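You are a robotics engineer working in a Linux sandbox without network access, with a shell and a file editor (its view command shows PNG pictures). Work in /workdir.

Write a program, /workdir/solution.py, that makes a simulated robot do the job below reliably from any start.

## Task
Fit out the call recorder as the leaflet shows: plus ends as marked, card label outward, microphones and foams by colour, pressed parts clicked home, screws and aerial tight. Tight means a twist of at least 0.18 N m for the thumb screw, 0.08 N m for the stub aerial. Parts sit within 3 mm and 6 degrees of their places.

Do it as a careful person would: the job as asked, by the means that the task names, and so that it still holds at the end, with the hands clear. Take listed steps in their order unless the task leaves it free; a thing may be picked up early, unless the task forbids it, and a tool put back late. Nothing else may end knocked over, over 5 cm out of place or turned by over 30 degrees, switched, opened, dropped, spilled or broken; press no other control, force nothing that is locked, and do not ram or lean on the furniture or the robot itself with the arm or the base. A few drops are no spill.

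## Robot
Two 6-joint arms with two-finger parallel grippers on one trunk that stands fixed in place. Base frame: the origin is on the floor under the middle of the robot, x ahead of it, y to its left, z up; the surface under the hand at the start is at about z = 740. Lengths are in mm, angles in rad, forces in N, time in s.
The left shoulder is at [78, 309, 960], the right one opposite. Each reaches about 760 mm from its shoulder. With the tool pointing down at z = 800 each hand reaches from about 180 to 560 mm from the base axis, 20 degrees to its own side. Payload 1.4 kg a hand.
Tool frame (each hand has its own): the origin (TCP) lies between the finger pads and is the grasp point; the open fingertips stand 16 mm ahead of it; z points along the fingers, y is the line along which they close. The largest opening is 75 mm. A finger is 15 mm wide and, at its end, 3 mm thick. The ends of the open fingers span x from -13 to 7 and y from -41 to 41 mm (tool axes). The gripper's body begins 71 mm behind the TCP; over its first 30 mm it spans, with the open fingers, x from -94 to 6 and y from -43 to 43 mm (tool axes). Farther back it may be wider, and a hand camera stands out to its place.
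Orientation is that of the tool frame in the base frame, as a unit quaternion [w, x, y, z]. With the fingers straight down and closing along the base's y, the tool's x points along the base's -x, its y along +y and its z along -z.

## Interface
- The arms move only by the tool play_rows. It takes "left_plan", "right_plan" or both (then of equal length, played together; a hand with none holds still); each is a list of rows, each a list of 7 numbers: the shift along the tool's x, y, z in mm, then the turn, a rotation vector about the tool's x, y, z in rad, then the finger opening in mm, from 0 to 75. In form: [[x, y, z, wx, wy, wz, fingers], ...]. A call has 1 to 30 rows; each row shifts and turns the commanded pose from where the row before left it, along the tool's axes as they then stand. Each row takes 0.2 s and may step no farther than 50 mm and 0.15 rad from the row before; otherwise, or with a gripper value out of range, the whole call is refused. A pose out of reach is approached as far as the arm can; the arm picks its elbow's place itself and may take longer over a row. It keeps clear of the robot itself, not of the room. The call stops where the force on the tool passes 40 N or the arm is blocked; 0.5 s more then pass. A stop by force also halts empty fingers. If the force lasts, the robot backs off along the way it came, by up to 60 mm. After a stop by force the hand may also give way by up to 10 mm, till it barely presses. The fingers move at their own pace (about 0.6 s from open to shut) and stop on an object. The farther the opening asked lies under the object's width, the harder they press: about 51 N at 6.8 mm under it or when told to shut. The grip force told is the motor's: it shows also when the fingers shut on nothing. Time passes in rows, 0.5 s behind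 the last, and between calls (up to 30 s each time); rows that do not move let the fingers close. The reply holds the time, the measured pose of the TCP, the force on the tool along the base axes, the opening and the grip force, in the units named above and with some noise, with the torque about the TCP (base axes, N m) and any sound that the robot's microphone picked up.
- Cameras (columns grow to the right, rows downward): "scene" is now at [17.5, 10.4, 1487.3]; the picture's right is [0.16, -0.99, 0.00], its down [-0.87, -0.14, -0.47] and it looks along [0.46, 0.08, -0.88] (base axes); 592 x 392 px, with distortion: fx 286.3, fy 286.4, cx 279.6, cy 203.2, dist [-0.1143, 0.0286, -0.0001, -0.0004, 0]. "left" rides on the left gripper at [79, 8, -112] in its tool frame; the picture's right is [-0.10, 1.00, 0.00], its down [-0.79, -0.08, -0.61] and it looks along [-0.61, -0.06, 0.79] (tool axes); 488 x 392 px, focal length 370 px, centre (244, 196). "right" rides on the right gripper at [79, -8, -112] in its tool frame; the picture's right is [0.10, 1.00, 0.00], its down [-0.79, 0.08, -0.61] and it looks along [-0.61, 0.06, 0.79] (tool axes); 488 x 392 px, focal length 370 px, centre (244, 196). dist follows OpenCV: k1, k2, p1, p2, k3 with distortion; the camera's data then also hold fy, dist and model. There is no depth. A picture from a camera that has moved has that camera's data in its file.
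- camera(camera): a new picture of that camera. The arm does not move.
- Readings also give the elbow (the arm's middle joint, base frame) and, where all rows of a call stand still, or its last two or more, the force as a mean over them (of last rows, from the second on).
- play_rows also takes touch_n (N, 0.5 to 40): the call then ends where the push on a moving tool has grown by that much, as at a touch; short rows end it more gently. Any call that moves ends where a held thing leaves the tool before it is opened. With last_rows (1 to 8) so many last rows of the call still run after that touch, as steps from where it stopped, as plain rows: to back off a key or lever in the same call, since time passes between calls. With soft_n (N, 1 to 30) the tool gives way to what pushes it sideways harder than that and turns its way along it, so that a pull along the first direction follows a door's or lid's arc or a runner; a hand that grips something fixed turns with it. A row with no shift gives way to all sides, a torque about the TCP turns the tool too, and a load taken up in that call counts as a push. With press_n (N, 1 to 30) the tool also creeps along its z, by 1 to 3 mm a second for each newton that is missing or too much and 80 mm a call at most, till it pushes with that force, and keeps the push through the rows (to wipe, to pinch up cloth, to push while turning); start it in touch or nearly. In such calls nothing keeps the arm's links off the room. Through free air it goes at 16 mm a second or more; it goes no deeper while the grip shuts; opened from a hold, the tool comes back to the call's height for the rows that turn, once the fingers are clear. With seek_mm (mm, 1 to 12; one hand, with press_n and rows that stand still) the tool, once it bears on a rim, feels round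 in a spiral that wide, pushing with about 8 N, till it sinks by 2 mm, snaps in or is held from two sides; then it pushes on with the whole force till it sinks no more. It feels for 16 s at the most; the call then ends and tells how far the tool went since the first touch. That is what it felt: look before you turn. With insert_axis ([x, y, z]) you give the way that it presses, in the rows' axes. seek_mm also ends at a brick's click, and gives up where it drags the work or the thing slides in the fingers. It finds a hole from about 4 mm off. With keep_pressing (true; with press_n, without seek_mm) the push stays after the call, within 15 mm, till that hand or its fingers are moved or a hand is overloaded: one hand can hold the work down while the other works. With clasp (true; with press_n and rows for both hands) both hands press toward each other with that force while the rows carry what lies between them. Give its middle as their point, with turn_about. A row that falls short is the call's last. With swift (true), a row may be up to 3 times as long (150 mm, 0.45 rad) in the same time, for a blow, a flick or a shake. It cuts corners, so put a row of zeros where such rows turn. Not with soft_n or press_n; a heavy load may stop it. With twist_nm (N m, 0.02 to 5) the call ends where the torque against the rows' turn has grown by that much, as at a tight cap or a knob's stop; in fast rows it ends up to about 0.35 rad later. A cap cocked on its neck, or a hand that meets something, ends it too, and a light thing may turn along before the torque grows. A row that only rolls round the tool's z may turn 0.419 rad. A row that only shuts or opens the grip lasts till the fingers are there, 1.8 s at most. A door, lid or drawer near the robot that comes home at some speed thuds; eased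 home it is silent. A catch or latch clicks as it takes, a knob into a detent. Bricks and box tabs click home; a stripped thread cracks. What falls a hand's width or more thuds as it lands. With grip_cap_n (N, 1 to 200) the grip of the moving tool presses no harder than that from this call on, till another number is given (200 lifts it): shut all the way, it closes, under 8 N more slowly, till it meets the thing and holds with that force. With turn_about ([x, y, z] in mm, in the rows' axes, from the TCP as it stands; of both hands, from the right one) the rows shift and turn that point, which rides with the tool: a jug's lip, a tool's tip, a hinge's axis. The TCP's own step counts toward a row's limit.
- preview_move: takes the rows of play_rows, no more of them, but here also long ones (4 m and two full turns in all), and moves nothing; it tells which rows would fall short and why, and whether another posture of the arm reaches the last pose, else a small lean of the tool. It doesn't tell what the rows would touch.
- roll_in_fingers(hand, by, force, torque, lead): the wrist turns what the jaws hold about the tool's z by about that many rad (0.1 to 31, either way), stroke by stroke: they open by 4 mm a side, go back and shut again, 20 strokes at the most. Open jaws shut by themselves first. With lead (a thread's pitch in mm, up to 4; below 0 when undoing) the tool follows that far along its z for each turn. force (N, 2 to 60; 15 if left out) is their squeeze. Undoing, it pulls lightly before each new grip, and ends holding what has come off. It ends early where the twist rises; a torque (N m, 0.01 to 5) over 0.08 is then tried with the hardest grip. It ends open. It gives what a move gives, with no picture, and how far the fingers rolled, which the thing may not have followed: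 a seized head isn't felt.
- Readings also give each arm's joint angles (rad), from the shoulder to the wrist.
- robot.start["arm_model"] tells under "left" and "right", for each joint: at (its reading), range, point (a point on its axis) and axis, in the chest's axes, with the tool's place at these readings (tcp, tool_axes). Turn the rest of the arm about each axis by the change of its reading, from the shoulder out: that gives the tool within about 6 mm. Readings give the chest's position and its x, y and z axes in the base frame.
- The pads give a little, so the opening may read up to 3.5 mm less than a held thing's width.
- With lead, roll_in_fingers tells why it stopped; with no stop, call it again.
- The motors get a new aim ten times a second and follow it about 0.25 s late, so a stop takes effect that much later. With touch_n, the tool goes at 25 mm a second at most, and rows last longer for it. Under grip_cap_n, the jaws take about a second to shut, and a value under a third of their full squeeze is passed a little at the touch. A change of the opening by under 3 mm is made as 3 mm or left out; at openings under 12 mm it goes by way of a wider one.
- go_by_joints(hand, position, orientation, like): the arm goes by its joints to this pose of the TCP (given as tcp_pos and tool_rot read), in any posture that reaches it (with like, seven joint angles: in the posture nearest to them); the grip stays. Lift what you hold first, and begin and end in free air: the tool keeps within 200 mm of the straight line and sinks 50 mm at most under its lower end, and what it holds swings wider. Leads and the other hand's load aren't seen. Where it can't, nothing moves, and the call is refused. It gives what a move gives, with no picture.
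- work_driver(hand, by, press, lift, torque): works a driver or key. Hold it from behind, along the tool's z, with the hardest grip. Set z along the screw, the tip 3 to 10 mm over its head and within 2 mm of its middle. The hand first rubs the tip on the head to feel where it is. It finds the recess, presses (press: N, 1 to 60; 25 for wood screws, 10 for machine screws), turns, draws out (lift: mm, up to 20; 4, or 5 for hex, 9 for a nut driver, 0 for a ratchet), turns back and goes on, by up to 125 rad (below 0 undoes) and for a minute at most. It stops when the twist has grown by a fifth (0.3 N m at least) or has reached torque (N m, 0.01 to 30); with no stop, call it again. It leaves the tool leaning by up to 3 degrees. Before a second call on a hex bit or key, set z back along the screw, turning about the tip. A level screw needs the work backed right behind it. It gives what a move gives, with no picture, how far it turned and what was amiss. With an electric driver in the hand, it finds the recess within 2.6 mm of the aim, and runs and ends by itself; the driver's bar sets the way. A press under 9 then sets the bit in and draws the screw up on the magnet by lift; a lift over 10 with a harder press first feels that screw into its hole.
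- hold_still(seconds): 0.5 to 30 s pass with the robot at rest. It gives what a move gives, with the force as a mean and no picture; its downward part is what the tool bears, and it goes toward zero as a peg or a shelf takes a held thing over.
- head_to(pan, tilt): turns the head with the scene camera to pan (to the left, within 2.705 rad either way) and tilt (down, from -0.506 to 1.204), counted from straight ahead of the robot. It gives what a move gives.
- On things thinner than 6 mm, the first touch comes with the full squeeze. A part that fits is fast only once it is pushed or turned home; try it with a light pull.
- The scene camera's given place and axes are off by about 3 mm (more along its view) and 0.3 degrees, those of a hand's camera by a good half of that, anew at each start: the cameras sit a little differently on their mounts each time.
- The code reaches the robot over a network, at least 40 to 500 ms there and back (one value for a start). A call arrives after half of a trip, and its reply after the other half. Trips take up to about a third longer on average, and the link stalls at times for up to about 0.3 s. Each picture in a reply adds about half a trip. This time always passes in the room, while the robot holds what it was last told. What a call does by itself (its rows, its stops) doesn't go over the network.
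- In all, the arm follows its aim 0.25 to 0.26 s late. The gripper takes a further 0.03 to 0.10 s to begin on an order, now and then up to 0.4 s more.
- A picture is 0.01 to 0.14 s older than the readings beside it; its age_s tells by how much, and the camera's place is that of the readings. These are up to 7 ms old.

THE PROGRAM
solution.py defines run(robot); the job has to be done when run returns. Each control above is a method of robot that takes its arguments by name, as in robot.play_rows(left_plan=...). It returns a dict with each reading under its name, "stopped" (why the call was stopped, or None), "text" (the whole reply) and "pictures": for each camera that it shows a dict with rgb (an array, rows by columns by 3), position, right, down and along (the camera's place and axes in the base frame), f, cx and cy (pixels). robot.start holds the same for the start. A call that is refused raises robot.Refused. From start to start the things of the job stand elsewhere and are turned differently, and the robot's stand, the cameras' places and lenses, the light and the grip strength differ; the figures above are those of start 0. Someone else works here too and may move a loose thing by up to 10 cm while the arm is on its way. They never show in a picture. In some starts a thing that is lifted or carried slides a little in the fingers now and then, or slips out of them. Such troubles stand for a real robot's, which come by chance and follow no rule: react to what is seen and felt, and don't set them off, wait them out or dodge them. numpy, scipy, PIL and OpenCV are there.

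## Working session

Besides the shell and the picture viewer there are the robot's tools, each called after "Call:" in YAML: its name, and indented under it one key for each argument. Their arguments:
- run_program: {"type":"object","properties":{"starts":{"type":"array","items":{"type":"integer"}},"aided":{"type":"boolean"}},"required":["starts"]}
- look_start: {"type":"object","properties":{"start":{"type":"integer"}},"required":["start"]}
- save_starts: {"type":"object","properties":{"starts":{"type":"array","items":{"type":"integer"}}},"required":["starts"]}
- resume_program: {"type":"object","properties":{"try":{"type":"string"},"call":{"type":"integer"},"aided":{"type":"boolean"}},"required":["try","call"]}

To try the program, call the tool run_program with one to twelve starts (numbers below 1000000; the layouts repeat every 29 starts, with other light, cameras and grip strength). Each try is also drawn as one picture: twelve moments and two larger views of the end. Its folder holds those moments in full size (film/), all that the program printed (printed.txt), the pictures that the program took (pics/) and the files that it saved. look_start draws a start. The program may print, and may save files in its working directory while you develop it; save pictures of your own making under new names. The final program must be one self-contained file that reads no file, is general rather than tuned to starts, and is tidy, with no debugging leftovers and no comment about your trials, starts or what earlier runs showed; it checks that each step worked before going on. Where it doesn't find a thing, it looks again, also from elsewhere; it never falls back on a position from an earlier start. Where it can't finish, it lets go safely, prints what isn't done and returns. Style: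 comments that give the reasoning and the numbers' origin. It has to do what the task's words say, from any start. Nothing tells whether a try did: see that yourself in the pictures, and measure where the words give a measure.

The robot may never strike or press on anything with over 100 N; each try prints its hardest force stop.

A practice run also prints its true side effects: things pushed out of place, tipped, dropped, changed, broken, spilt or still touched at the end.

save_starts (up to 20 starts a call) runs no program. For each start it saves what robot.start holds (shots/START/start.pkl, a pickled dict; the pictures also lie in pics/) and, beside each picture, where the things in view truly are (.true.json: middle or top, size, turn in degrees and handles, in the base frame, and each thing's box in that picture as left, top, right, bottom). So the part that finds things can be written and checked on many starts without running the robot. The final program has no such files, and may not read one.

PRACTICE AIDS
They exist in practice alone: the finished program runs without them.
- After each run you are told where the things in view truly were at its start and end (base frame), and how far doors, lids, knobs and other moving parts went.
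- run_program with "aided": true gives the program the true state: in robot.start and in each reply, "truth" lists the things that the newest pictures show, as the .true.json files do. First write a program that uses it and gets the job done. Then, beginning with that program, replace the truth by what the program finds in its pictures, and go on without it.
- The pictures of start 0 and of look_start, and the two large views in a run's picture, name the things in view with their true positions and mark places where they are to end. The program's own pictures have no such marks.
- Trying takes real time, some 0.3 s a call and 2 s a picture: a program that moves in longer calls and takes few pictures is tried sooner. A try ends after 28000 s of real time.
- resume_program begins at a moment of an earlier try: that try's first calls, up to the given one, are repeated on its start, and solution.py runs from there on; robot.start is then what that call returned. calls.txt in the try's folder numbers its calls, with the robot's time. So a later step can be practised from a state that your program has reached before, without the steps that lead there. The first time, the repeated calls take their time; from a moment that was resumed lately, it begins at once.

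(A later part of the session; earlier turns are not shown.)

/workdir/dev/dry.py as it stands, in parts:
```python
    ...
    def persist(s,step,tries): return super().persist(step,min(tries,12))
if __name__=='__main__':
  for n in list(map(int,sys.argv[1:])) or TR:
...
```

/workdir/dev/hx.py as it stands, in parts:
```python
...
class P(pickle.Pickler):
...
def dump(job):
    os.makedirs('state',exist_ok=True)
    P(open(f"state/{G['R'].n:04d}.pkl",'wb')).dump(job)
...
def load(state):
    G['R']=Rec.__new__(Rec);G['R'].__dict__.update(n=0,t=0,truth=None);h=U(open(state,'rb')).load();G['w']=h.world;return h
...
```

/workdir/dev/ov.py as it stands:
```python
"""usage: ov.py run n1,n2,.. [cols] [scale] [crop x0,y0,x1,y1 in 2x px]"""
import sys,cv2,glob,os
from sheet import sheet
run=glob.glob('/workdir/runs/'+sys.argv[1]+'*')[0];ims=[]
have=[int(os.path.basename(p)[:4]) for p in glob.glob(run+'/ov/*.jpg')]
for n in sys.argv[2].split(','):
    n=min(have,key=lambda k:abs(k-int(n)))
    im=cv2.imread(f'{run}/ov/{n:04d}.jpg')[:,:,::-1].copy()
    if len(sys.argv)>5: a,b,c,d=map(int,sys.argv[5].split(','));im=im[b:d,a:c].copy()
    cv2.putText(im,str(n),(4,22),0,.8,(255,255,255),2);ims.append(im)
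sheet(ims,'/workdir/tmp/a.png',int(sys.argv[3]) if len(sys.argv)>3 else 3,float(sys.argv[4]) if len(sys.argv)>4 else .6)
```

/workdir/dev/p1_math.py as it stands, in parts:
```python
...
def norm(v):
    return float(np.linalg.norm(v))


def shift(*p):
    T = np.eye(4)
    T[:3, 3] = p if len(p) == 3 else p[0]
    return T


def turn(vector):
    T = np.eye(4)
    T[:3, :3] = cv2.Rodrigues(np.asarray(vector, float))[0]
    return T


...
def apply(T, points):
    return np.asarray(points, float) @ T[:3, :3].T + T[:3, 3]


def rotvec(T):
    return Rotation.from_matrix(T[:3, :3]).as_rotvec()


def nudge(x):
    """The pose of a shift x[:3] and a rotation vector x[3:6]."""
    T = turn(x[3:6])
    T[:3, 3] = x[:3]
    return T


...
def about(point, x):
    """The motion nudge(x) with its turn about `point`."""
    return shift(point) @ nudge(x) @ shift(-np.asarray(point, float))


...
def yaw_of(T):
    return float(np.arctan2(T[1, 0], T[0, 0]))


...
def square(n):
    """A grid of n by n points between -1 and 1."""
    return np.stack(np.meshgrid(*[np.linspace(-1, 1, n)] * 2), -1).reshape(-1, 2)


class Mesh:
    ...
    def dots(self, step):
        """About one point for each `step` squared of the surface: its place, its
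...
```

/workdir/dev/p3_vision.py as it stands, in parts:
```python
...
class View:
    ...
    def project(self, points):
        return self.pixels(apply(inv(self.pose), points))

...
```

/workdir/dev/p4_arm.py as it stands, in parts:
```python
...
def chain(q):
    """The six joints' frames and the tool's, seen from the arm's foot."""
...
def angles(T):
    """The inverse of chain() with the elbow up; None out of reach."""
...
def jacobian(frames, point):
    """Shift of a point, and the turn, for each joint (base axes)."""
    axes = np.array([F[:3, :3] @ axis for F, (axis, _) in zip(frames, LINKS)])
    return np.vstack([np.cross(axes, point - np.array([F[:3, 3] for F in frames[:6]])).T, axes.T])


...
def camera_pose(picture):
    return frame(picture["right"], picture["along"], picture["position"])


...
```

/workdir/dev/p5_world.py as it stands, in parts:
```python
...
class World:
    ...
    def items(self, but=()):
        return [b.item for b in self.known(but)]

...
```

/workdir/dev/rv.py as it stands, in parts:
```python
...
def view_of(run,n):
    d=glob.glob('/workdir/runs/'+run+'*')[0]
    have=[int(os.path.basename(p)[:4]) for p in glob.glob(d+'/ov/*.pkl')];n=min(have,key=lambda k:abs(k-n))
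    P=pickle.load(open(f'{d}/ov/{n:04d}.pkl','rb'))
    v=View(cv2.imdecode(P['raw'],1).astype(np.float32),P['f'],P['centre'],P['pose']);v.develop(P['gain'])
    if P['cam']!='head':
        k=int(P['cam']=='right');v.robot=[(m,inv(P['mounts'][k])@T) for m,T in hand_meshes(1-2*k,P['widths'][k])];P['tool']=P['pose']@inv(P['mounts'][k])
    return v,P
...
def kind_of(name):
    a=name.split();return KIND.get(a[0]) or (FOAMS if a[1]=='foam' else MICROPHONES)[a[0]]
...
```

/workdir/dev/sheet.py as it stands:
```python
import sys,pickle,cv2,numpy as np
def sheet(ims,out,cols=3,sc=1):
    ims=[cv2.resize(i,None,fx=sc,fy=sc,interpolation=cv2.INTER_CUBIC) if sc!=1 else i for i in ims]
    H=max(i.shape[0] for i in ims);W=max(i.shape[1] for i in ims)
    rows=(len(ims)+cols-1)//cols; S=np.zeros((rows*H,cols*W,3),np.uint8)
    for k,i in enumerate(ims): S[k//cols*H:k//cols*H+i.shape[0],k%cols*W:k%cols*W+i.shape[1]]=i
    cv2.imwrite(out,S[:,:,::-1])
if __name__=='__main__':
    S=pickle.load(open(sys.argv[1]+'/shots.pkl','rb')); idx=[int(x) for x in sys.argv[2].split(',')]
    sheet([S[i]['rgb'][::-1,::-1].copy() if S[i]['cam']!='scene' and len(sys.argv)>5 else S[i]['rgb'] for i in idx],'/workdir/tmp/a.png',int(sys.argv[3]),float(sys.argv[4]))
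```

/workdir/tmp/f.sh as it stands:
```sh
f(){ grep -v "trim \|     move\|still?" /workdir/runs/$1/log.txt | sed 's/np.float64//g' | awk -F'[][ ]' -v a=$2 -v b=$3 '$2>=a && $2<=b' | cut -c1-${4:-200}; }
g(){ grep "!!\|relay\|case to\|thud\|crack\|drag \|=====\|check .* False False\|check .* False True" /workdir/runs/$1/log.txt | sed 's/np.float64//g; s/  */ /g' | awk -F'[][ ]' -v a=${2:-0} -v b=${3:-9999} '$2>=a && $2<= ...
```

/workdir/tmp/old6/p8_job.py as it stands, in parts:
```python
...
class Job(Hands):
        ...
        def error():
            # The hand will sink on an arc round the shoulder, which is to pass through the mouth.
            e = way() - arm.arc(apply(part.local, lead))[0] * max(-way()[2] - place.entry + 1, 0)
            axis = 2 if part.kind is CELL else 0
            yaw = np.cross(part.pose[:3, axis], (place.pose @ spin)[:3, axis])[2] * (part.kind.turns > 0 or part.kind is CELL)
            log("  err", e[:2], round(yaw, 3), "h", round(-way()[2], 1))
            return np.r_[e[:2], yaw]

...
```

```bash
cd /workdir && . tmp/f.sh; f 029_start80 60 150 150 | sed 's/  */ /g'; python dev/ov.py 029_start80 $(ls runs/029_start80/ov | grep jpg | sed 's/.jpg//' | awk '$1>=80 && $1<=135 {printf "%d,",$1}' | sed 's/,$//') 3 0.5
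```

```text
[63 145] look right [('case', (0.62), (0.65))] ov/0063.jpg
[63 145] case: staying -0.73 best [(1.6), (1.6), (1.6)]
[63 145] advance cell
[63 145] ===== cell cell 3 right 3.2 [ 0.19 0.14 -0.97] [506.0, -22.0, 753.0] yaw -144.0 tilt 0
[67 158] look right [('cell 3', (0.62), (1.0))] ov/0067.jpg
[70 162] look right [('cell 3', (0.58), (1.0))] ov/0070.jpg
[75 170] at grip 14 [ 1. -0.04 1.19 0. -0.01 -0.01]
[76 172] shut 25.1 56.6
[77 175] lifted [6.55 0.48 7.44 0. 0.02 0. ]
[79 176] look right [('cell 3', (0.68), (0.98))] ov/0079.jpg
[79 176] in hand [ 0.93 -0.14 -0.13 -0.01 0. -0. ] cell 3:[ 1.7 -2.1 0.2]
[79 176] advance cell
[82 182] look right [('case', (0.6), (0.39)), ('cell 3', (0.72), (0.98))] ov/0082.jpg
[86 188] look right [('case', (0.42), (0.38)), ('cell 3', (0.69), (0.99))] ov/0086.jpg
[86 188] in hand [ 0.97 -0.21 0.1 -0.01 0. -0. ] case:[-15.1 -2.4 1.9] cell 3:[-16.3 -2.8 1.3]
[88 192] hop [ 0.54 -0.02] -> [ 1.74 0.74 10.89] [0.5, 0.5, 0.3] [1.25 1.03]
[89 193] glided [-0.76 -0.03 6.82] [0.4, 0.9, 6.8]
[90 195] bear 5.33 [-0.25 -0.14 -1.08] [0.6, -0.5, 8.4] None None
[91 197] bear 10.67 [-0.75 0.02 -2.75] [1.2, 0.3, 13.1] None None
[92 198] >> heard: snap
[92 198] bear 16.0 [ -1.53 -0.46 -10.47] [0.8, 1.3, 16.5] None None
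[99 208] look right [('case', (0.6), (0.44)), ('cell 3', (0.6), (0.93))] ov/0099.jpg
[99 208] check cell 3 True True 1 True [0.58 2.27 0.02] [440.0, -133.0, 762.0] yaw 166.0 tilt 1 [385.0, -118.0, 764.0] yaw 166.0 tilt 0
[99 208] advance cell
[99 208] ===== cell cell 1 right 4.4 [-0.18 0.19 -0.97] [255.0, 136.0, 753.0] yaw 120.0 tilt 0
[103 218] look right [('cell 1', (0.52), (1.0))] ov/0103.jpg
[107 224] look right [('cell 1', (0.54), (1.0))] ov/0107.jpg
[113 234] at grip 14 [-0.26 -0.09 0.1 -0. -0.03 0.01]
[114 235] shut 25.4 57.3
[115 238] lifted [-4.31 -3.91 6.1 0.02 -0.01 0.01]
[117 240] look right [('cell 1', (0.58), (1.0))] ov/0117.jpg
[117 240] in hand [-0.73 0.05 4.77 0. 0.03 0. ] cell 1:[-15.1 -1.6 -0.2]
[117 240] advance cell
[120 247] look right [('case', (0.44), (0.34)), ('cell 1', (0.49), (0.99))] ov/0120.jpg
[124 252] look right [('case', (0.46), (0.31)), ('cell 1', (0.49), (1.0))] ov/0124.jpg
[124 252] in hand [-0.59 -0.03 5.02 0. 0.04 0.01] case:[-23.6 4.6 1.3] cell 1:[ 0.1 -1.8 0.7]
[127 258] hop [ 0.06 -0.43] -> [ 1.4 -0.67 16.26] [-1.0, -0.9, 4.2] [1.12 1.05]
[135 269] hop [-0.13 0.87] -> [ 0.27 0.79 16.47] [-1.2, -1.4, 3.1] [1.12 1.05]
[141 278] hop [ 1.4 -0.36] -> [ 2.25 0.02 15.8 ] [-2.2, -1.7, 3.8] [1.12 1.05]
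[147 287] hop [-2.08 -0.23] -> [-1.22 -0.27 15.58] [-1.4, -1.8, 4.6] [1.12 1.05]
```

View /workdir/tmp/a.png

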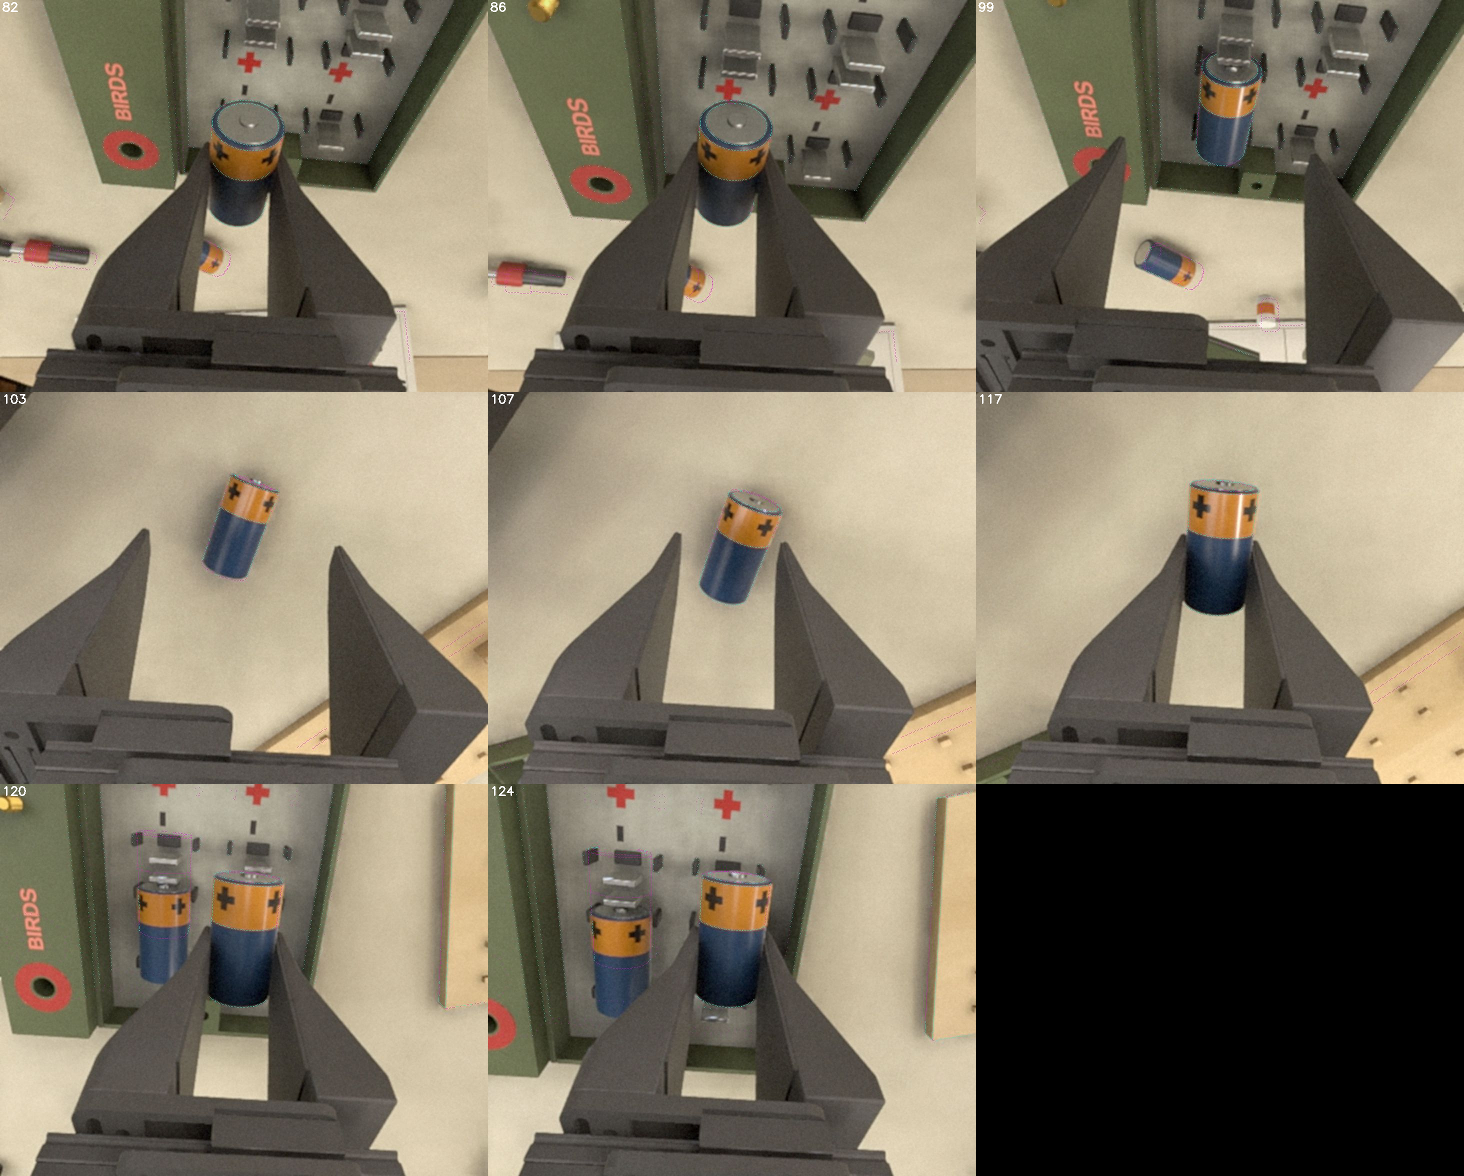

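```bash
cd /workdir && . tmp/f.sh; f 029_start80 0 63 150 | sed 's/  */ /g'; cat > tmp/t4.py <<'EOF'
import sys,glob; sys.path.insert(0,'/workdir/dev')
from hx import *
d=sys.argv[1];lo,hi=int(sys.argv[2]),int(sys.argv[3])
for p in sorted(glob.glob(f'runs/{d}/ov/*.pkl')):
    n=int(p[-8:-4])
    if not lo<=n<=hi: continue
    v=pickle.load(open(p,'rb'));out=[]
    for t in v['truth'] or []:
        for name,T in v['things'].items():
            k={'case':CASE,'lid':LID,'block':BLOCK,'board':BOARD}.get(name)
            if k and name in t['name']: out.append(f"{name}{(apply(T,k.middle)-t['centre']).round(0)}")
    print(n,v['cam'],v['pose'][:3,3].round(0),*out)
for p in sorted(glob.glob(f'runs/{d}/state/*.pkl')):
    if lo<=int(p[-8:-4])<=hi:
        h=load(p)
        for a in h.world.arms: print(p[-8:-4],a.name,(a.error[:6]*1e3).round(0),a.error[6:9].round(1),(a.error[9:12]*1e3).round(0),'sd',(np.sqrt(np.diag(h.world.belief.cov)[a.slot][:6])*1e3).round(0))
EOF
python tmp/t4.py 029_start80 0 215
```

```text
[6 10] ink [np.float32(40.29321), np.float32(24.92482)]
[6 10] survey ov/0006.jpg
[9 21] inspect right [ 432.41 -152.59 764. ] doubt: ['lid', 'block', 'leaflet', 'red foam', 'yellow foam', 'red microphone', 'yellow microphone', 'c
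[16 40] inspect left [689.94 197.71 760.5 ] doubt: ['block', 'leaflet', 'red foam', 'yellow foam', 'red microphone', 'yellow microphone', 'cell 1', 'c
[21 55] inspect right [ 458.04 -458.93 755. ] doubt: ['leaflet', 'red microphone', 'cell 1', 'cell 2', 'cell 4', 'screw 1', 'card', 'drier'] ov/0021
[26 65] lost red microphone
[26 65] inspect right [ 582. -364.76 750. ] doubt: ['leaflet', 'cell 1', 'cell 4', 'screw 1', 'card', 'drier'] ov/0026.jpg
[29 73] inspect right [250.65 132.24 753. ] doubt: ['leaflet', 'cell 4', 'screw 1', 'card', 'drier'] ov/0029.jpg
[32 79] inspect right [691.68 -74.69 753. ] doubt: ['leaflet', 'screw 1', 'card'] ov/0032.jpg
[35 86] inspect right [ 297.11 -533.54 762.9 ] doubt: ['leaflet', 'card'] ov/0035.jpg
[39 99] inspect left [412.54 208.11 764.61] doubt: ['leaflet'] ov/0039.jpg
[39 99] case: staying 3.71 best [(1.6), (1.6), (1.6)]
[39 99] case to [ 370. -125.] 2.88 right 45 [-0. -0. -1.] []
[44 115] look right [('case', (0.61), (0.66))] ov/0044.jpg
[47 119] look right [('case', (0.57), (0.56))] ov/0047.jpg
[49 123] at grip 14 [ 0.56 0.34 -1.45 -0. 0. 0. ]
[50 125] shut 45.0 56.8
[51 128] lifted [ 1.87 -0.24 6.03 0. 0.01 0. ]
[54 131] look right [('case', (0.59), (0.46))] ov/0054.jpg
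[56 136] down [-1.85 4.8 -2.8 -0.03 -0.01 0. ] [0.7, -0.1, -3.5]
[63 145] look right [('case', (0.62), (0.65))] ov/0063.jpg
[63 145] case: staying -0.73 best [(1.6), (1.6), (1.6)]
[63 145] advance cell
[63 145] ===== cell cell 3 right 3.2 [ 0.19 0.14 -0.97] [506.0, -22.0, 753.0] yaw -144.0 tilt 0
6 head [  22.    0. 1490.] case[-2.  0.  0.] lid[-3. -1.  1.] block[-1.  2. -4.]
9 right [ 296. -226. 1075.] case[-9. -1. -0.] lid[-10.  -2.   1.] block[-10.   1.  -4.]
16 left [ 568.  376. 1034.] case[-5. -3. -0.] lid[-2. -5.  0.] board[-2. -2.  1.]
21 right [ 309. -407. 1056.] case[-7. -5. -0.] lid[-4. -7.  0.] block[-9. -6. -4.]
26 right [ 505. -510. 1050.] case[-4. -5.  0.] lid[-4. -7.  0.] block[-7. -6. -4.]
29 right [ 371.   25. 1050.] case[-4. -4.  0.] lid[-4. -7.  0.] board[-4. -4.  1.]
32 right [ 609. -268. 1018.] case[-3. -3.  0.] lid[-1. -4.  0.]
35 right [ 211. -664. 1064.] case[-4. -1. -0.] lid[-1. -4.  1.] block[-7. -3. -4.]
39 left [ 265.  260. 1064.] case[-4. -2. -0.] lid[-1. -5.  0.] board[-4. -3.  1.]
44 right [ 308. -209.  933.] case[-12.  -5.  -0.] lid[-1. -5.  1.] block[-6. -5. -4.]
47 right [ 301. -212.  914.] case[-12.  -5.  -0.] lid[-0. -5.  1.] block[-7. -5. -4.]
54 right [ 245. -155.  932.] case[-10.  -2.   4.] lid[ 0. -5.  1.] block[-6. -6. -4.]
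63 right [ 240. -158.  936.] case[-13.  -3.   3.] lid[-0. -6.  1.] block[-7. -7. -4.]
67 right [413. -98. 900.] case[-13.  -2.   4.] lid[ 2. -4.  0.] board[ 0. -3.  1.]
70 right [420. -93. 881.] case[-14.  -2.   4.] lid[ 2. -4.  0.] board[ 1. -2.  1.]
79 right [419. -96. 892.] case[-14.  -2.   4.] lid[ 2. -3.  0.] board[ 1. -2.  1.]
82 right [ 317. -118.  914.] case[-13.  -2.   3.] lid[ 1. -3.  0.] board[ 0. -2.  1.]
86 right [ 317. -116.  890.] case[-15.  -2.   2.] lid[ 1. -3.  0.] board[ 1. -1.  1.]
99 right [ 314. -117.  906.] case[-14.  -2.   2.] lid[ 1. -3.  0.] board[ 1. -1.  1.]
103 right [203. 165. 941.] case[-14.  -2.   2.] lid[ 1. -3.  0.] board[ 1. -1.  1.]
107 right [229. 199. 915.] case[-14.  -2.   2.] lid[ 1. -3.  0.] board[ 1. -1.  1.]
117 right [210. 161. 932.] case[-14.  -2.   2.] lid[ 1. -3.  0.] board[ 1. -1.  1.]
120 right [391. -87. 952.] case[-22.   5.   1.] lid[ 1. -2.  0.] board[ 1. -1.  1.]
124 right [383. -80. 927.] case[-24.   5.   1.] lid[ 2. -2.  0.] board[ 1. -1.  1.]
212 right [380. -82. 947.] case[-24.   4.   1.] lid[ 2. -2.  0.] board[ 1. -1.  1.]
0063 left [ -1.  -3.   1. -28. -25.  65.] [-8.9  3.7  1.9] [-7. -3. -0.] sd [ 9. 11. 13. 13.  7.  5.]
0063 right [  2.  30.  17. 108. -28.  29.] [17.1 -0.9  5.4] [ -2. -15.   1.] sd [9. 7. 7. 8. 2. 3.]
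0079 left [  1.   2.   2. -36. -28.  66.] [-6.8  4.8  3.9] [-4. -1.  0.] sd [ 9. 11. 13. 13.  7.  5.]
0079 right [  9.  55.  13.  93. -27.  25.] [15.9 -4.1 12.5] [ -4. -18.   4.] sd [9. 5. 7. 8. 2. 2.]
0099 left [  1.   1.   2. -35. -28.  66.] [-7.2  5.2  3.8] [-4. -1.  1.] sd [ 9. 11. 13. 13.  7.  5.]
0099 right [ 10.  51.  19.  90. -28.  24.] [16.2 -3.9 12.9] [ -4. -17.   4.] sd [9. 5. 7. 7. 2. 2.]
0117 left [  1.   1.   2. -35. -28.  66.] [-7.1  5.3  3.8] [-4. -1.  1.] sd [ 9. 11. 13. 13.  7.  5.]
0117 right [ 10.  48.  19.  91. -28.  24.] [16.4 -4.  12.7] [ -3. -15.   4.] sd [9. 5. 7. 7. 2. 2.]
0209 left [  1.   2.   3. -36. -28.  66.] [-7.   5.7  4. ] [-4. -1.  1.] sd [ 9. 11. 13. 13.  7.  5.]
0209 right [ 12.  44.  15. 100. -29.  24.] [16.8 -4.4 10.3] [ -3. -15.   5.] sd [9. 4. 7. 6. 2. 2.]
```

```bash
cd /workdir && ls runs/029_start80/pics | head -12 | tr '\n' ' '; ls runs/029_start80/pics | wc -l; cat runs/029_start80/pics/$(ls runs/029_start80/pics | grep "right.json" | sed -n 3p) | tr -d '\n ' | cut -c1-500; echo; head -c 900 runs/029_start80/calls.txt; echo; cat dev/rv.py; cat dev/tw.py; grep -n "^def " dev/p1_math.py | cut -c1-90
```

```text
000_left.json 000_left.png 000_right.json 000_right.png 000_scene.json 000_scene.png 007_scene.json 007_scene.png 010_right.json 010_right.png 017_left.json 017_left.png 154
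{"position":[308.7,-409.8,1044.8],"right":[0.3366,0.9409,0.039],"down":[0.654,-0.2634,0.7092],"along":[0.6775,-0.2132,-0.704],"f":369.7,"cx":244.0,"cy":196.0,"age_s":0.106}

1 0.9 s go_by_joints
2 1.9 s go_by_joints
3 5.7 s play_rows
4 8.7 s play_rows
5 10.2 s head_to
6 10.4 s camera
7 19.5 s play_rows
8 19.8 s camera
9 21.2 s hold_still
10 27.5 s play_rows
11 34.2 s play_rows
12 36.9 s play_rows
13 37.2 s camera
14 38.6 s hold_still
15 38.9 s camera
16 40.2 s hold_still
17 47.6 s play_rows
18 49.8 s play_rows
19 53.4 s play_rows
20 53.6 s camera
21 55.0 s hold_still
22 61.6 s play_rows
23 61.8 s camera
24 63.2 s hold_still
25 63.4 s camera
26 64.8 s hold_still
27 71.5 s play_rows
28 71.7 s camera
29 73.1 s hold_still
30 77.0 s play_rows
31 77.3 s camera
32 78.7 s hold_still
33 84.3 s play_rows
34 84.5 s camera
35 85.9 s hold_still
36 91.7 s play_rows
37 97.1 s play_rows
38 97.4 s camera
39 98.8 s hold_still
40 107.2 s play_rows
41 108.2 s go_by_joints
42 113.6 s play_rows
43 113.8 s camera
44 115.3 s hold_still
45 117.5 s play_rows
46 117.8 s camera
47 119.
"""dev: rebuild saved views"""
from hx import *
import glob
from sheet import sheet
def view_of(run,n):
    d=glob.glob('/workdir/runs/'+run+'*')[0]
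    have=[int(os.path.basename(p)[:4]) for p in glob.glob(d+'/ov/*.pkl')];n=min(have,key=lambda k:abs(k-n))
    P=pickle.load(open(f'{d}/ov/{n:04d}.pkl','rb'))
    v=View(cv2.imdecode(P['raw'],1).astype(np.float32),P['f'],P['centre'],P['pose']);v.develop(P['gain'])
    if P['cam']!='head':
        k=int(P['cam']=='right');v.robot=[(m,inv(P['mounts'][k])@T) for m,T in hand_meshes(1-2*k,P['widths'][k])];P['tool']=P['pose']@inv(P['mounts'][k])
    return v,P
KIND=dict(case=CASE,lid=LID,board=BOARD,block=BLOCK,leaflet=LEAFLET,cell=CELL,aerial=AERIAL,screw=SCREW,card=CARD,drier=DRIER)
def kind_of(name):
    a=name.split();return KIND.get(a[0]) or (FOAMS if a[1]=='foam' else MICROPHONES)[a[0]]
def show(v,items,crop=110,sc=3):
    im=cv2.resize((255*np.clip(v.rgb/230,0,1)**.8).astype(np.uint8),None,fx=sc,fy=sc,interpolation=cv2.INTER_CUBIC)
    o=Outline(v,items,0);o.search(3);ww=o.match(np.zeros(o.count),.8)[1]
    for uv,k in zip(o.uv,ww):
        u,w=np.rint((uv+.5)*sc-.5).astype(int);im[max(w,0):w+2,max(u,0):u+2]=(0,255,255) if k>.5 else (255,0,255)
    c=np.clip(o.uv.mean(0),crop/2,v.size-crop/2)*sc;a=(c-crop*sc/2).astype(int)
    return im[a[1]:a[1]+crop*sc,a[0]:a[0]+crop*sc].copy()
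def tryfit(v,P,name,pose,spread,axes=None):
    k=kind_of(name);others=[(kind_of(n).mesh,T) for n,T in P['things'].items() if n!=name];c=apply(pose,k.middle)
    L=np.eye(6)
    if axes is not None: L[:3,:3]=L[3:,3:]=axes[:3,:3]
    r=fit(v,[(k.mesh,pose)],others,c,L@np.diag(np.square(spread))@L.T+np.diag([.2,.2,.2,1e-4,1e-4,1e-4]))
    if r is None: return None
    T=about(c,r[0])@pose
    return r[1],r[3],T,[(k.mesh,T)]+others,L.T@r[0]
"""dev: offline tests of the world on saved pictures"""
import pickle,sys,time,glob
from p5_world import *
from sheet import sheet
np.set_printoptions(precision=2,suppress=True,linewidth=170)
NAMES={'case':'recorder case','lid':'recorder lid','block':'drilled block','board':'cell board','cell':'recorder cell','screw':'thumb screw','aerial':'stub aerial','card':'memory card','drier':'drier canister','red foam':'red foam windshield','yellow foam':'yellow foam windshield','red microphone':'red microphone','yellow microphone':'yellow microphone'}
def truth_of(b,truth):
    n=NAMES.get(b.name) or NAMES.get(b.name.split()[0])
    c=[t for t in truth if t['name']==n]
    return min(c,key=lambda t:norm(b.centre-t['centre'])) if c else None
class Fake:
    def __init__(s,start): s.start=start
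def setq(w,P):
    for a in w.arms: a.q=a.motors=P['q'][a.name].copy();a.width=P['width'][a.name]
def draw(w,view,sc=2,bodies=None,gamma=.8):
    im=cv2.resize((255*np.clip(view.rgb/230,0,1)**gamma).astype(np.uint8),None,fx=sc,fy=sc,interpolation=cv2.INTER_CUBIC)
    w.aim_view(view)
    for b in bodies or w.known():
        o=Outline(view,[(b.kind.mesh,b.pose)]+w.items([b]),0)
        if not o.count: continue
        o.search(3);ww=o.match(np.zeros(o.count),.8)[1]
        for uv,k in zip(o.uv,ww):
            u,v=np.rint((uv+.5)*sc-.5).astype(int); im[max(v,0):v+1+(sc>2),max(u,0):u+1+(sc>2)]=(0,255,255) if k>.5 else (255,0,255)
    return im
def clear_shot(s):
    P=pickle.load(open(f'/workdir/runs/009_start{s}/shots.pkl','rb'));return [p for p in P if p['cam']=='scene'][0]
13:def unit(v):
18:def norm(v):
22:def shift(*p):
28:def turn(vector):
34:def frame(x, z, origin):
43:def inv(T):
50:def apply(T, points):
54:def rotvec(T):
58:def nudge(x):
65:def gap(A, B):
71:def about(point, x):
76:def lever(T, origin, point):
82:def yaw_of(T):
86:def wrap(angle):
90:def circle(radius, centre, n=24):
95:def square(n):
```

```bash
cd /workdir && for s in 69 71 80; do ls runs/029_start$s/pics/*.png | wc -l; ls runs/029_start$s/ov/*.pkl | wc -l; done; cat > dev/meas.py <<'EOF'
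"""dev: measures true camera poses against the told ones"""
from rv import *
import json
out=[]
for run in sys.argv[2:]:
    d='/workdir/runs/'+run
    pics={}
    for p in glob.glob(d+'/pics/*_[lr]*.png'):
        pics[cv2.imread(p)[::40,::40,::-1].tobytes()]=json.load(open(p[:-3]+'json'))
    s0=json.load(open(d+'/pics/000_left.json'))
    for p in sorted(glob.glob(d+'/ov/*.pkl')):
        n=int(p[-8:-4]);v,P=view_of(run,n)
        if P['cam']=='head': continue
        j=pics.get(v.raw.astype(np.uint8)[::40,::40].tobytes())
        if j is None: continue
        for name in ('case','lid'):
            k=kind_of(name);T=P['things'].get(name);t=[t for t in P['truth'] or [] if t['name']==NAMES[name]]
            if T is None or not t or t[0]['tilt']>0 or abs(t[0]['centre'][2]-(764 if name=='case' else 760))>.6: continue
            uv=v.project(apply(T,k.dots[0]));loc=apply(inv(v.pose)@T,k.dots[0])
            if (((uv>0)&(uv<(488,290))).all(1)&(loc[:,2]<520)&(loc[:,2]>40)).mean()<.25: continue
            # fitted things ride along
            riders=[n_ for n_,S in P['things'].items() if n_!=name and name=='case' and (np.abs(apply(inv(T),apply(S,kind_of(n_).middle))-(0,0,20))<(115,81,40)).all()]
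            mov=[(k.mesh,T)]+[(kind_of(n_).mesh,P['things'][n_]) for n_ in riders];oth=[(kind_of(n_).mesh,S) for n_,S in P['things'].items() if n_!=name and n_ not in riders]
            c=apply(T,k.middle)
            rs=[fit(v,mov,oth,c,np.diag(np.square(s))) for s in ([2,2,2,.01,.01,.01],[12,12,3,.015,.015,.02])]
            if None in rs: continue
            r=max(rs,key=lambda r:r[1])
            out.append(dict(run=run,n=n,cam=P['cam'],name=name,told=camera_pose(j),pose=v.pose,T=about(c,r[0])@T,c=c,H=r[2],sup=(rs[0][1],rs[1][1]),count=r[3],x=r[0],xs=[r_[0] for r_ in rs],truth=t[0],mount=P['mounts'][P['cam']=='right'],held=[n_ for n_,S in P['things'].items() if norm(apply(S,kind_of(n_).middle)-apply(P['tool'],(0,0,10)))<30]))
    print(run,len(out),flush=True)
pickle.dump(out,open(sys.argv[1],'wb'))
EOF
cd dev; (OMP_NUM_THREADS=1 python meas.py ../tmp/m1.pkl 029_start69 029_start71 029_start76 029_start77 028_start60 028_start68 > ../tmp/m1.txt 2>&1 &); OMP_NUM_THREADS=1 timeout 570 python meas.py ../tmp/m2.pkl 029_start79 029_start80 029_start82 029_start86 028_start66 025_start64; sleep 20; cat ../tmp/m1.txt
```

```text
207
184
164
151
77
68
029_start79 76
029_start80 112
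029_start82 207
029_start86 282
028_start66 328
025_start64 418
029_start69 109
029_start71 195
029_start76 323
029_start77 438
028_start60 474
028_start68 501
```

```bash
cd /workdir && cat > dev/an.py <<'EOF'
from hx import *
from scipy.optimize import least_squares
M=pickle.load(open('/workdir/tmp/m1.pkl','rb'))+pickle.load(open('/workdir/tmp/m2.pkl','rb'))
def chain2(q,geo):
    T=np.eye(4);fr=[]
    for k,((axis,offset),a) in enumerate(zip(LINKS,q)):
        s=turn(axis*a);s[:3,3]=offset;T=T@nudge(geo[6*k:6*k+6])@s;fr.append(T)
    return fr+[T@FLANGE]
def grav(q):
    fr=chain(q);com=apply(fr[-1],(-20,0,-110));t=jacobian(fr,com)[2]*10
    t[1:3]+=jacobian(fr,fr[3][:3,3])[2][1:3]*8
    return t/np.array([1,6000,4000,500,500,500])
def prep(run,cam):
    D=[m for m in M if m['run']==run and m['cam']==cam and max(m['sup'])>.5];keys={}
    for m in D:
        t=m['truth'];k=(m['name'],*np.round(np.array(t['centre'][:2])),t['yaw']);m['k']=keys.setdefault(k,len(keys))
        kind=CASE if m['name']=='case' else LID
        yaw=np.radians(t['yaw']);e=yaw_of(m['T']);yaw=e+((yaw-e+np.pi/2)%np.pi-np.pi/2)
        m['true']=shift(*t['centre'][:2],740 if kind is CASE else 734)@turn(yaw*Z)
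        m['stand']=shift(60,300*(1 if cam=='left' else -1),960)
        m['q']=angles(inv(m['stand'])@m['told']@inv(MOUNT[cam]));m['rel']=inv(m['pose'])@m['T'];m['g']=grav(m['q']) if m['q'] is not None else None
    return [m for m in D if m['q'] is not None],len(keys)
def solve(D,nk,geo=(0,0),gs=0,foot=(5,.01)):
    cam=D[0]['cam']
    sd=np.r_[[.015,.015,.015,.035,.035,.04],[foot[0]]*3,[foot[1]]*3,[1.5]*3,[.003]*3,np.tile([.4,.4,.005],nk),np.tile(np.repeat(geo,3),6) if geo[0] else [],[gs]*6 if gs else []]
    def res(u,raw=False):
        x=u*sd;out=[];g=x[18+3*nk:54+3*nk] if geo[0] else np.zeros(36)
        for m in D:
            C=m['stand']@nudge(x[6:12])@chain2(m['q']+x[:6]+(m['g']*x[-6:] if gs else 0),g)[-1]@MOUNT[cam]@nudge(x[12:18])
            p=x[18+3*m['k']:21+3*m['k']];Tt=m['true']@nudge(np.r_[p[:2],0,0,0,p[2]]);Te=C@m['rel']
            k=CASE if m['name']=='case' else LID
            e=np.r_[apply(Te,k.middle)-apply(Tt,k.middle),rotvec(Te@inv(Tt))]
            if 'W' not in m: m['W']=np.linalg.cholesky(np.linalg.inv(np.linalg.inv(m['H']+np.eye(6)*1e-3)+np.diag(np.repeat([1,.005],3)**2))).T
            out.append(e if raw else m['W']@e)
        return np.array(out) if raw else np.r_[np.ravel(out),u]
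    r=least_squares(res,np.zeros(len(sd)),loss='soft_l1',f_scale=2,max_nfev=8)
    return r.x*sd,res(r.x,True),r.cost
if __name__=='__main__':
  for run in sys.argv[1:]:
    for cam in ('left','right'):
        D,nk=prep(run,cam)
        if len(D)<15: continue
        D=D[::max(1,len(D)//30)]
        x,e,c=solve(D,nk);print(run,cam,len(D),'base rms',np.sqrt((e**2).mean(0))*(1,1,1,1e3,1e3,1e3),'max',np.abs(e[:,:2]).max().round(1),round(c),(x[:6]*1e3).round(),x[6:9].round())
        x,e,c=solve(D,nk,gs=.03);print('      grav',np.sqrt((e**2).mean(0))*(1,1,1,1e3,1e3,1e3),round(c),(x[:6]*1e3).round(),(x[-6:]*1e3).round(),flush=True)
EOF
cd dev; (OMP_NUM_THREADS=1 python an.py 029_start69 029_start71 029_start76 029_start77 > ../tmp/a1.txt 2>&1 &); OMP_NUM_THREADS=1 timeout 500 python an.py 029_start80 029_start79 029_start82 029_start86; sleep 10; cat ../tmp/a1.txt
```

```text
029_start79 left 50 base rms [7.84 2.32 3.74 8.95 9.79 5.75] max 37.1 297 [  9.  16.   2.  36. -37. -19.] [10.  2. -5.]
      grav [7.78 2.32 3.51 9.42 9.5  5.6 ] 282 [  9.  -9.   6.  37. -36. -19.] [  0. -11.  -2.  -2.  -9.  12.]
029_start79 right 20 base rms [0.8  0.93 2.26 7.56 4.16 3.5 ] max 1.9 52 [-14.  13.   5. -26.  49.  -8.] [-4. -2.  2.]
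      grav [0.78 0.88 1.67 6.63 4.29 3.56] 39 [-15. -10.  11. -25.  50.  -9.] [  0. -10.  -2.  -6.  -9.  17.]
029_start82 left 22 base rms [1.46 1.23 1.25 6.24 5.82 4.09] max 4.3 74 [ -5.  21. -17.  61.   1.   6.] [11.  4. -8.]
      grav [1.69 1.23 1.5  4.98 5.95 6.82] 83 [-7.  3. -9. 60.  1.  7.] [-0. -8.  1. -1. -5.  0.]
029_start82 right 37 base rms [2.09 4.77 3.2  7.08 7.18 3.02] max 26.5 154 [ -6.  17.  -5.  -9.  11. -46.] [-4. -2.  0.]
      grav [2.41 5.   1.89 7.24 5.19 2.92] 131 [ -6. -11.   6.   0.  11. -47.] [  0. -17.  10.  -9.  -5.   1.]
029_start86 left 55 base rms [5.5  1.51 2.12 5.08 8.59 4.83] max 38.9 252 [  2.  32.  -0.  28.   7. -58.] [ 8. -3. -1.]
      grav [5.65 1.6  2.16 4.43 9.23 6.23] 270 [  2.   4.   2.  28.   4. -57.] [  0.  -9. -10.  -1.  -5.  -3.]
029_start86 right 16 base rms [0.89 0.8  0.63 3.52 4.79 2.97] max 2.6 22 [-0. 18. -2.  6.  6. 49.] [ 2. -0.  1.]
      grav [0.61 0.74 0.64 3.34 5.1  3.13] 18 [ 1.  8.  1.  5.  5. 47.] [  0.  -3.  -2.  -3.   2. -15.]
029_start69 left 52 base rms [0.91 0.95 1.03 4.11 5.81 2.92] max 3.0 107 [ 12.  12.  -5. -22. -56.  -8.] [-5.  3. -3.]
      grav [0.99 1.02 0.88 3.69 4.7  4.98] 100 [ 10.  -9.  -2. -25. -56.  -2.] [ 0. -8. -6. -5. -4.  2.]
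029_start69 right 47 base rms [1.02 0.91 1.63 3.7  3.44 3.71] max 3.2 93 [  6.   2.  -2.   0. -30.  23.] [ 2.  2. -2.]
      grav [0.94 0.96 1.04 2.97 3.38 3.39] 74 [  5. -14.  -1.   1. -28.  24.] [ -0.  -9.  -5.  -5. -11. -18.]
029_start71 left 35 base rms [1.18 1.2  1.52 6.02 5.14 3.81] max 3.6 93 [ -7.  32.   1. -23.  44.  49.] [-4.  0. -2.]
      grav [1.18 1.19 1.57 4.8  4.47 3.63] 79 [ -7.   3.   7. -20.  44.  53.] [ -0. -11.  -3.  -1.  -4.  -3.]
029_start71 right 51 base rms [0.87 1.1  1.56 5.2  4.18 3.66] max 3.4 88 [ -4.  10.   5. -40.  25.  85.] [-8.  1.  2.]
      grav [0.98 1.19 1.12 4.73 4.18 3.58] 71 [ -4. -11.  10. -36.  25.  85.] [  0. -12.   3.  -6.  -9.  -7.]
029_start76 left 32 base rms [0.92 1.27 1.78 6.45 4.45 5.27] max 3.1 87 [  7.  14.  -0.  -7. -32. -87.] [-2. -1. -4.]
      grav [0.93 1.28 1.76 5.88 4.38 5.14] 69 [  8.   6.  -1. -13. -33. -87.] [ -0.  -6.  -6.  -4. -11.   3.]
029_start76 right 33 base rms [1.08 1.26 1.71 4.79 3.7  3.97] max 3.9 81 [-2. 21.  3.  7. 19. 30.] [ 4. -2. -1.]
      grav [1.09 1.22 1.1  4.11 3.79 3.57] 60 [-1.  0. -6.  5. 20. 31.] [  0.  -7. -15.  -4. -15. -20.]
```

```bash
cd /workdir/dev && sed -i 's/max(m\[.sup.\])>.5\]/max(m["sup"])>.4]/' an.py && cat > ../tmp/t5.py <<'EOF'
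import sys; sys.path.insert(0,'/workdir/dev')
from an import *
D,nk=prep(sys.argv[1],sys.argv[2]);D=D[:int(sys.argv[3])]
x,e,c=solve(D,nk);print((x[:6]*1e3).round(),x[6:9].round(),x[12:15],x[15:18]*1e3)
for m,r in zip(D,e): print(m['n'],m['name'],np.array(m['sup']),m['count'],m['q'].round(1),(r*(1,1,1,1e3,1e3,1e3)).round(0),m['x'][:3].round(0))
EOF
python ../tmp/t5.py 029_start80 right 20; python - <<'EOF'
import pickle,numpy as np
M=pickle.load(open('/workdir/tmp/m1.pkl','rb'))+pickle.load(open('/workdir/tmp/m2.pkl','rb'))
for run in sorted({m['run'] for m in M}):
    D=[m for m in M if m['run']==run]
    print(run,[ (c,np.percentile([m['sup'][0] for m in D if m['cam']==c and m['name']=='case'] or [0],[10,50]).round(2).tolist()) for c in('left','right')],[(m['n'],m['name'],np.round(m['sup'],2).tolist(),m['xs'][1][:2].round().tolist()) for m in D if m['sup'][1]>m['sup'][0]+.04 and np.linalg.norm(m['xs'][0][:2]-m['xs'][1][:2])>3][:6])
EOF
```

```text
[ -8.   3.  30. 119. -36.  65.] [30.  9. -6.] [ 1.18  5.46 -3.2 ] [-2.71  0.41 -0.78]
9 case [0.59 0.59] 450 [ 0.4  0.4 -0.1 -0.3  0.  -0. ] [ 2.  1. -2. -3.  9.  2.] [-0.  1. -2.]
32 lid [0.63 0.64] 232 [ 0.3  0.6 -0.2 -1.2  0.1  1.7] [  8.  -5.   4.  -1. -23. -13.] [1. 1. 1.]
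44 case [0.65 0.65] 450 [ 0.2  0.5  0.2 -0.9  0.  -0.4] [ 2. -1. -1. -2.  5.  1.] [-0. -0.  0.]
47 case [0.61 0.62] 450 [ 0.2  0.5  0.3 -1.   0.  -0.4] [ 2. -4. -2. -2.  5. -3.] [-0. -0.  0.]
63 case [0.65 0.64] 450 [ 0.4  0.3  0.5 -1.   0.  -0.7] [ 0. -1.  1. -3.  5. -0.] [ 0. -0. -0.]
82 case [0.64 0.63] 450 [ 0.4  0.5  0.2 -1.1 -0.1 -0.7] [  3.  -5.   1. -13.   4.  -5.] [ 0.  0. -0.]
86 case [0.63 0.62] 450 [ 0.4  0.6  0.3 -1.1 -0.1 -0.7] [  2.  -3.  -1. -11.   4.   1.] [ 0. -0. -1.]
99 case [0.64 0.64] 450 [ 0.4  0.5  0.2 -1.1 -0.1 -0.7] [  2.  -4.   2. -10.   4.  -0.] [-0.  0.  0.]
120 case [0.5 0.5] 450 [ 0.4  1.  -0.6 -0.4  0.2 -0.7] [ 1.  2.  0.  8. -6.  0.] [-0. -0. -1.]
124 case [0.5 0.5] 450 [ 0.4  1.  -0.5 -0.5  0.2 -0.7] [-1.  4.  0. 10. -7.  3.] [-0. -0. -1.]
212 case [0.5  0.49] 450 [ 0.4  1.  -0.5 -0.4  0.2 -0.7] [ 0.  3.  2.  7. -8.  2.] [ 0. -0. -0.]
216 case [0.49 0.48] 450 [ 0.4  1.  -0.5 -0.5  0.2 -0.7] [-2.  2. -0.  7. -6.  5.] [-1. -0. -1.]
301 case [0.49 0.49] 450 [ 0.4  0.9 -0.4 -0.6  0.1 -0.7] [-3.  3.  0.  5. -4.  3.] [-0. -0. -0.]
305 case [0.5 0.5] 450 [ 0.4  0.9 -0.4 -0.6  0.2 -0.7] [-2.  1. -0.  6. -5. -2.] [-0. -0. -0.]
423 case [0.49 0.5 ] 450 [ 0.5  0.8 -0.2 -0.7  0.  -0.8] [-8.  1. -0.  1.  0. -3.] [-5.  1. -0.]
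427 case [0.43 0.64] 450 [ 0.5  0.8 -0.2 -0.8  0.  -0.7] [15. -3. -1.  3. -1.  3.] [19. -5. -0.]
519 case [0.5  0.65] 450 [ 0.5  0.8 -0.2 -0.7  0.  -0.8] [17. -5.  1.  0. -1. -3.] [20. -5. -0.]
523 case [0.49 0.49] 450 [ 0.5  0.8 -0.1 -0.8  0.  -0.8] [-8.  0. -1. -2. -2. -2.] [-5.  1. -0.]
608 case [0.5  0.51] 450 [ 0.5  0.8 -0.2 -0.7  0.  -0.8] [-8.  0. -0. -1.  1. -3.] [-0. -0. -0.]
612 case [0.47 0.47] 450 [ 0.5  0.8 -0.1 -0.8  0.  -0.8] [-11.   2.  -1.  -1.  -3.   4.] [-0. -0. -0.]
025_start64 [('left', [0.56, 0.65]), ('right', [0.46, 0.66])] [(535, 'lid', [0.52, 0.65], [-46.0, 3.0]), (539, 'lid', [0.52, 0.62], [-51.0, 8.0]), (638, 'lid', [0.15, 0.36], [0.0, 28.0]), (685, 'lid', [0.11, 0.2], [2.0, 16.0])]
028_start60 [('left', [0.62, 0.71]), ('right', [0.61, 0.66])] []
028_start66 [('left', [0.56, 0.64]), ('right', [0.69, 0.72])] [(166, 'lid', [0.26, 0.34], [-12.0, 14.0]), (185, 'lid', [0.62, 0.67], [6.0, -6.0])]
028_start68 [('left', [0.63, 0.72]), ('right', [0.0, 0.0])] []
029_start69 [('left', [0.64, 0.67]), ('right', [0.42, 0.66])] []
029_start71 [('left', [0.69, 0.73]), ('right', [0.68, 0.76])] []
029_start76 [('left', [0.66, 0.72]), ('right', [0.58, 0.63])] []
029_start77 [('left', [0.5, 0.7]), ('right', [0.52, 0.63])] [(65, 'lid', [0.53, 0.62], [-22.0, -10.0])]
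029_start79 [('left', [0.61, 0.71]), ('right', [0.45, 0.65])] [(31, 'lid', [0.68, 0.72], [-32.0, -10.0]), (34, 'lid', [0.68, 0.72], [-35.0, -13.0])]
029_start80 [('left', [0.0, 0.0]), ('right', [0.47, 0.49])] [(427, 'case', [0.43, 0.64], [19.0, -5.0]), (519, 'case', [0.5, 0.65], [20.0, -5.0])]
029_start82 [('left', [0.63, 0.73]), ('right', [0.63, 0.74])] [(170, 'lid', [0.59, 0.66], [-8.0, -5.0])]
029_start86 [('left', [0.68, 0.74]), ('right', [0.68, 0.75])] [(292, 'lid', [0.58, 0.62], [-39.0, 7.0]), (338, 'lid', [0.14, 0.28], [34.0, 12.0]), (365, 'lid', [0.07, 0.14], [-35.0, 6.0]), (370, 'lid', [0.48, 0.67], [5.0, -11.0])]
```

```bash
cd /workdir/dev && cat > ../tmp/t5.py <<'EOF'
import sys; sys.path.insert(0,'/workdir/dev')
from an import *
D,nk=prep('029_start80','right');D=[m for m in D if max(m['sup'])>.56]
for gs in (0,.03):
    x,e,c=solve(D,nk,gs=gs);print((x[:6]*1e3).round(),x[6:9].round(),(x[9:12]*1e3).round(),x[12:15],x[15:18]*1e3,x[-6:]*1e3,c)
    for m,r in zip(D,e): print(m['n'],m['name'],m['q'].round(1),(r*(1,1,1,1e3,1e3,1e3)).round(0),m['g'][1:5])
EOF
python ../tmp/t5.py; cd ..; python dev/ov.py 029_start80 9,21,26,29,32,35 3 0.5
```

```text
[ -2.  20.  -7. 113. -34.  55.] [16.  4.  4.] [-6.  6. -1.] [1.17 1.48 0.64] [ 0.23  0.8  -0.54] [-23.86 -10.25   0.07   0.     0.     0.  ] 95.29710801536629
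9 case [ 0.4  0.4 -0.1 -0.3  0.  -0. ] [-3.  2. -0. -2.  1.  0.] [-1.01 -1.08  0.46  0.02]
32 lid [ 0.3  0.6 -0.2 -1.2  0.1  1.7] [  7.  -2.   8.   4. -34. -14.] [-1.35 -1.33 -1.81 -0.29]
44 case [ 0.2  0.5  0.2 -0.9  0.  -0.4] [-2. -1. -1. -2. -4.  1.] [-1.04 -0.98  0.07  0.21]
47 case [ 0.2  0.5  0.3 -1.   0.  -0.4] [-2. -4. -2. -2. -3. -4.] [-1.02 -0.92  0.09  0.2 ]
63 case [ 0.4  0.3  0.5 -1.   0.  -0.7] [-5.  1.  3.  1. -2. -3.] [-0.86 -0.94 -0.06  0.35]
82 case [ 0.4  0.5  0.2 -1.1 -0.1 -0.7] [-2. -2.  2. -4. -4. -7.] [-1.09 -1.07 -0.52  0.15]
86 case [ 0.4  0.6  0.3 -1.1 -0.1 -0.7] [-3.  0. -1. -3. -3. -0.] [-1.1  -1.02 -0.53  0.15]
99 case [ 0.4  0.5  0.2 -1.1 -0.1 -0.7] [-3. -0.  2. -1. -3.  2.] [-1.09 -1.05 -0.5   0.15]
427 case [ 0.5  0.8 -0.2 -0.8  0.  -0.7] [ 4.  1. -3. 10. -7.  5.] [-1.27 -1.04 -0.01  0.37]
519 case [ 0.5  0.8 -0.2 -0.7  0.  -0.8] [ 6. -1. -1.  7. -7. -2.] [-1.26 -1.07 -0.03  0.37]
[  8.   5. -15. 125. -36.  41.] [21. -0.  3.] [-1. -1.  3.] [1.01 1.   0.93] [ 0.09  0.79 -0.32] [ -0.   -20.19  -1.22  -6.56  -0.86  19.26] 57.462448703880234
9 case [ 0.4  0.4 -0.1 -0.3  0.  -0. ] [-1.  1.  1. -4.  0.  1.] [-1.01 -1.08  0.46  0.02]
32 lid [ 0.3  0.6 -0.2 -1.2  0.1  1.7] [  0.   0.   1.   2. -10.  -7.] [-1.35 -1.33 -1.81 -0.29]
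44 case [ 0.2  0.5  0.2 -0.9  0.  -0.4] [ 1. -0. -1. -2. -0.  0.] [-1.04 -0.98  0.07  0.21]
47 case [ 0.2  0.5  0.3 -1.   0.  -0.4] [ 1. -3. -1. -2. -1. -4.] [-1.02 -0.92  0.09  0.2 ]
63 case [ 0.4  0.3  0.5 -1.   0.  -0.7] [-1.  1.  4.  1. -2. -3.] [-0.86 -0.94 -0.06  0.35]
82 case [ 0.4  0.5  0.2 -1.1 -0.1 -0.7] [-1. -2.  2. -5.  2. -6.] [-1.09 -1.07 -0.52  0.15]
86 case [ 0.4  0.6  0.3 -1.1 -0.1 -0.7] [-2.  0. -1. -3.  3.  0.] [-1.1  -1.02 -0.53  0.15]
99 case [ 0.4  0.5  0.2 -1.1 -0.1 -0.7] [-2. -0.  2. -2.  2.  1.] [-1.09 -1.05 -0.5   0.15]
427 case [ 0.5  0.8 -0.2 -0.8  0.  -0.7] [ 4.  1. -4.  5. -0.  4.] [-1.27 -1.04 -0.01  0.37]
519 case [ 0.5  0.8 -0.2 -0.7  0.  -0.8] [ 6. -1. -1.  2. -1. -3.] [-1.26 -1.07 -0.03  0.37]
```

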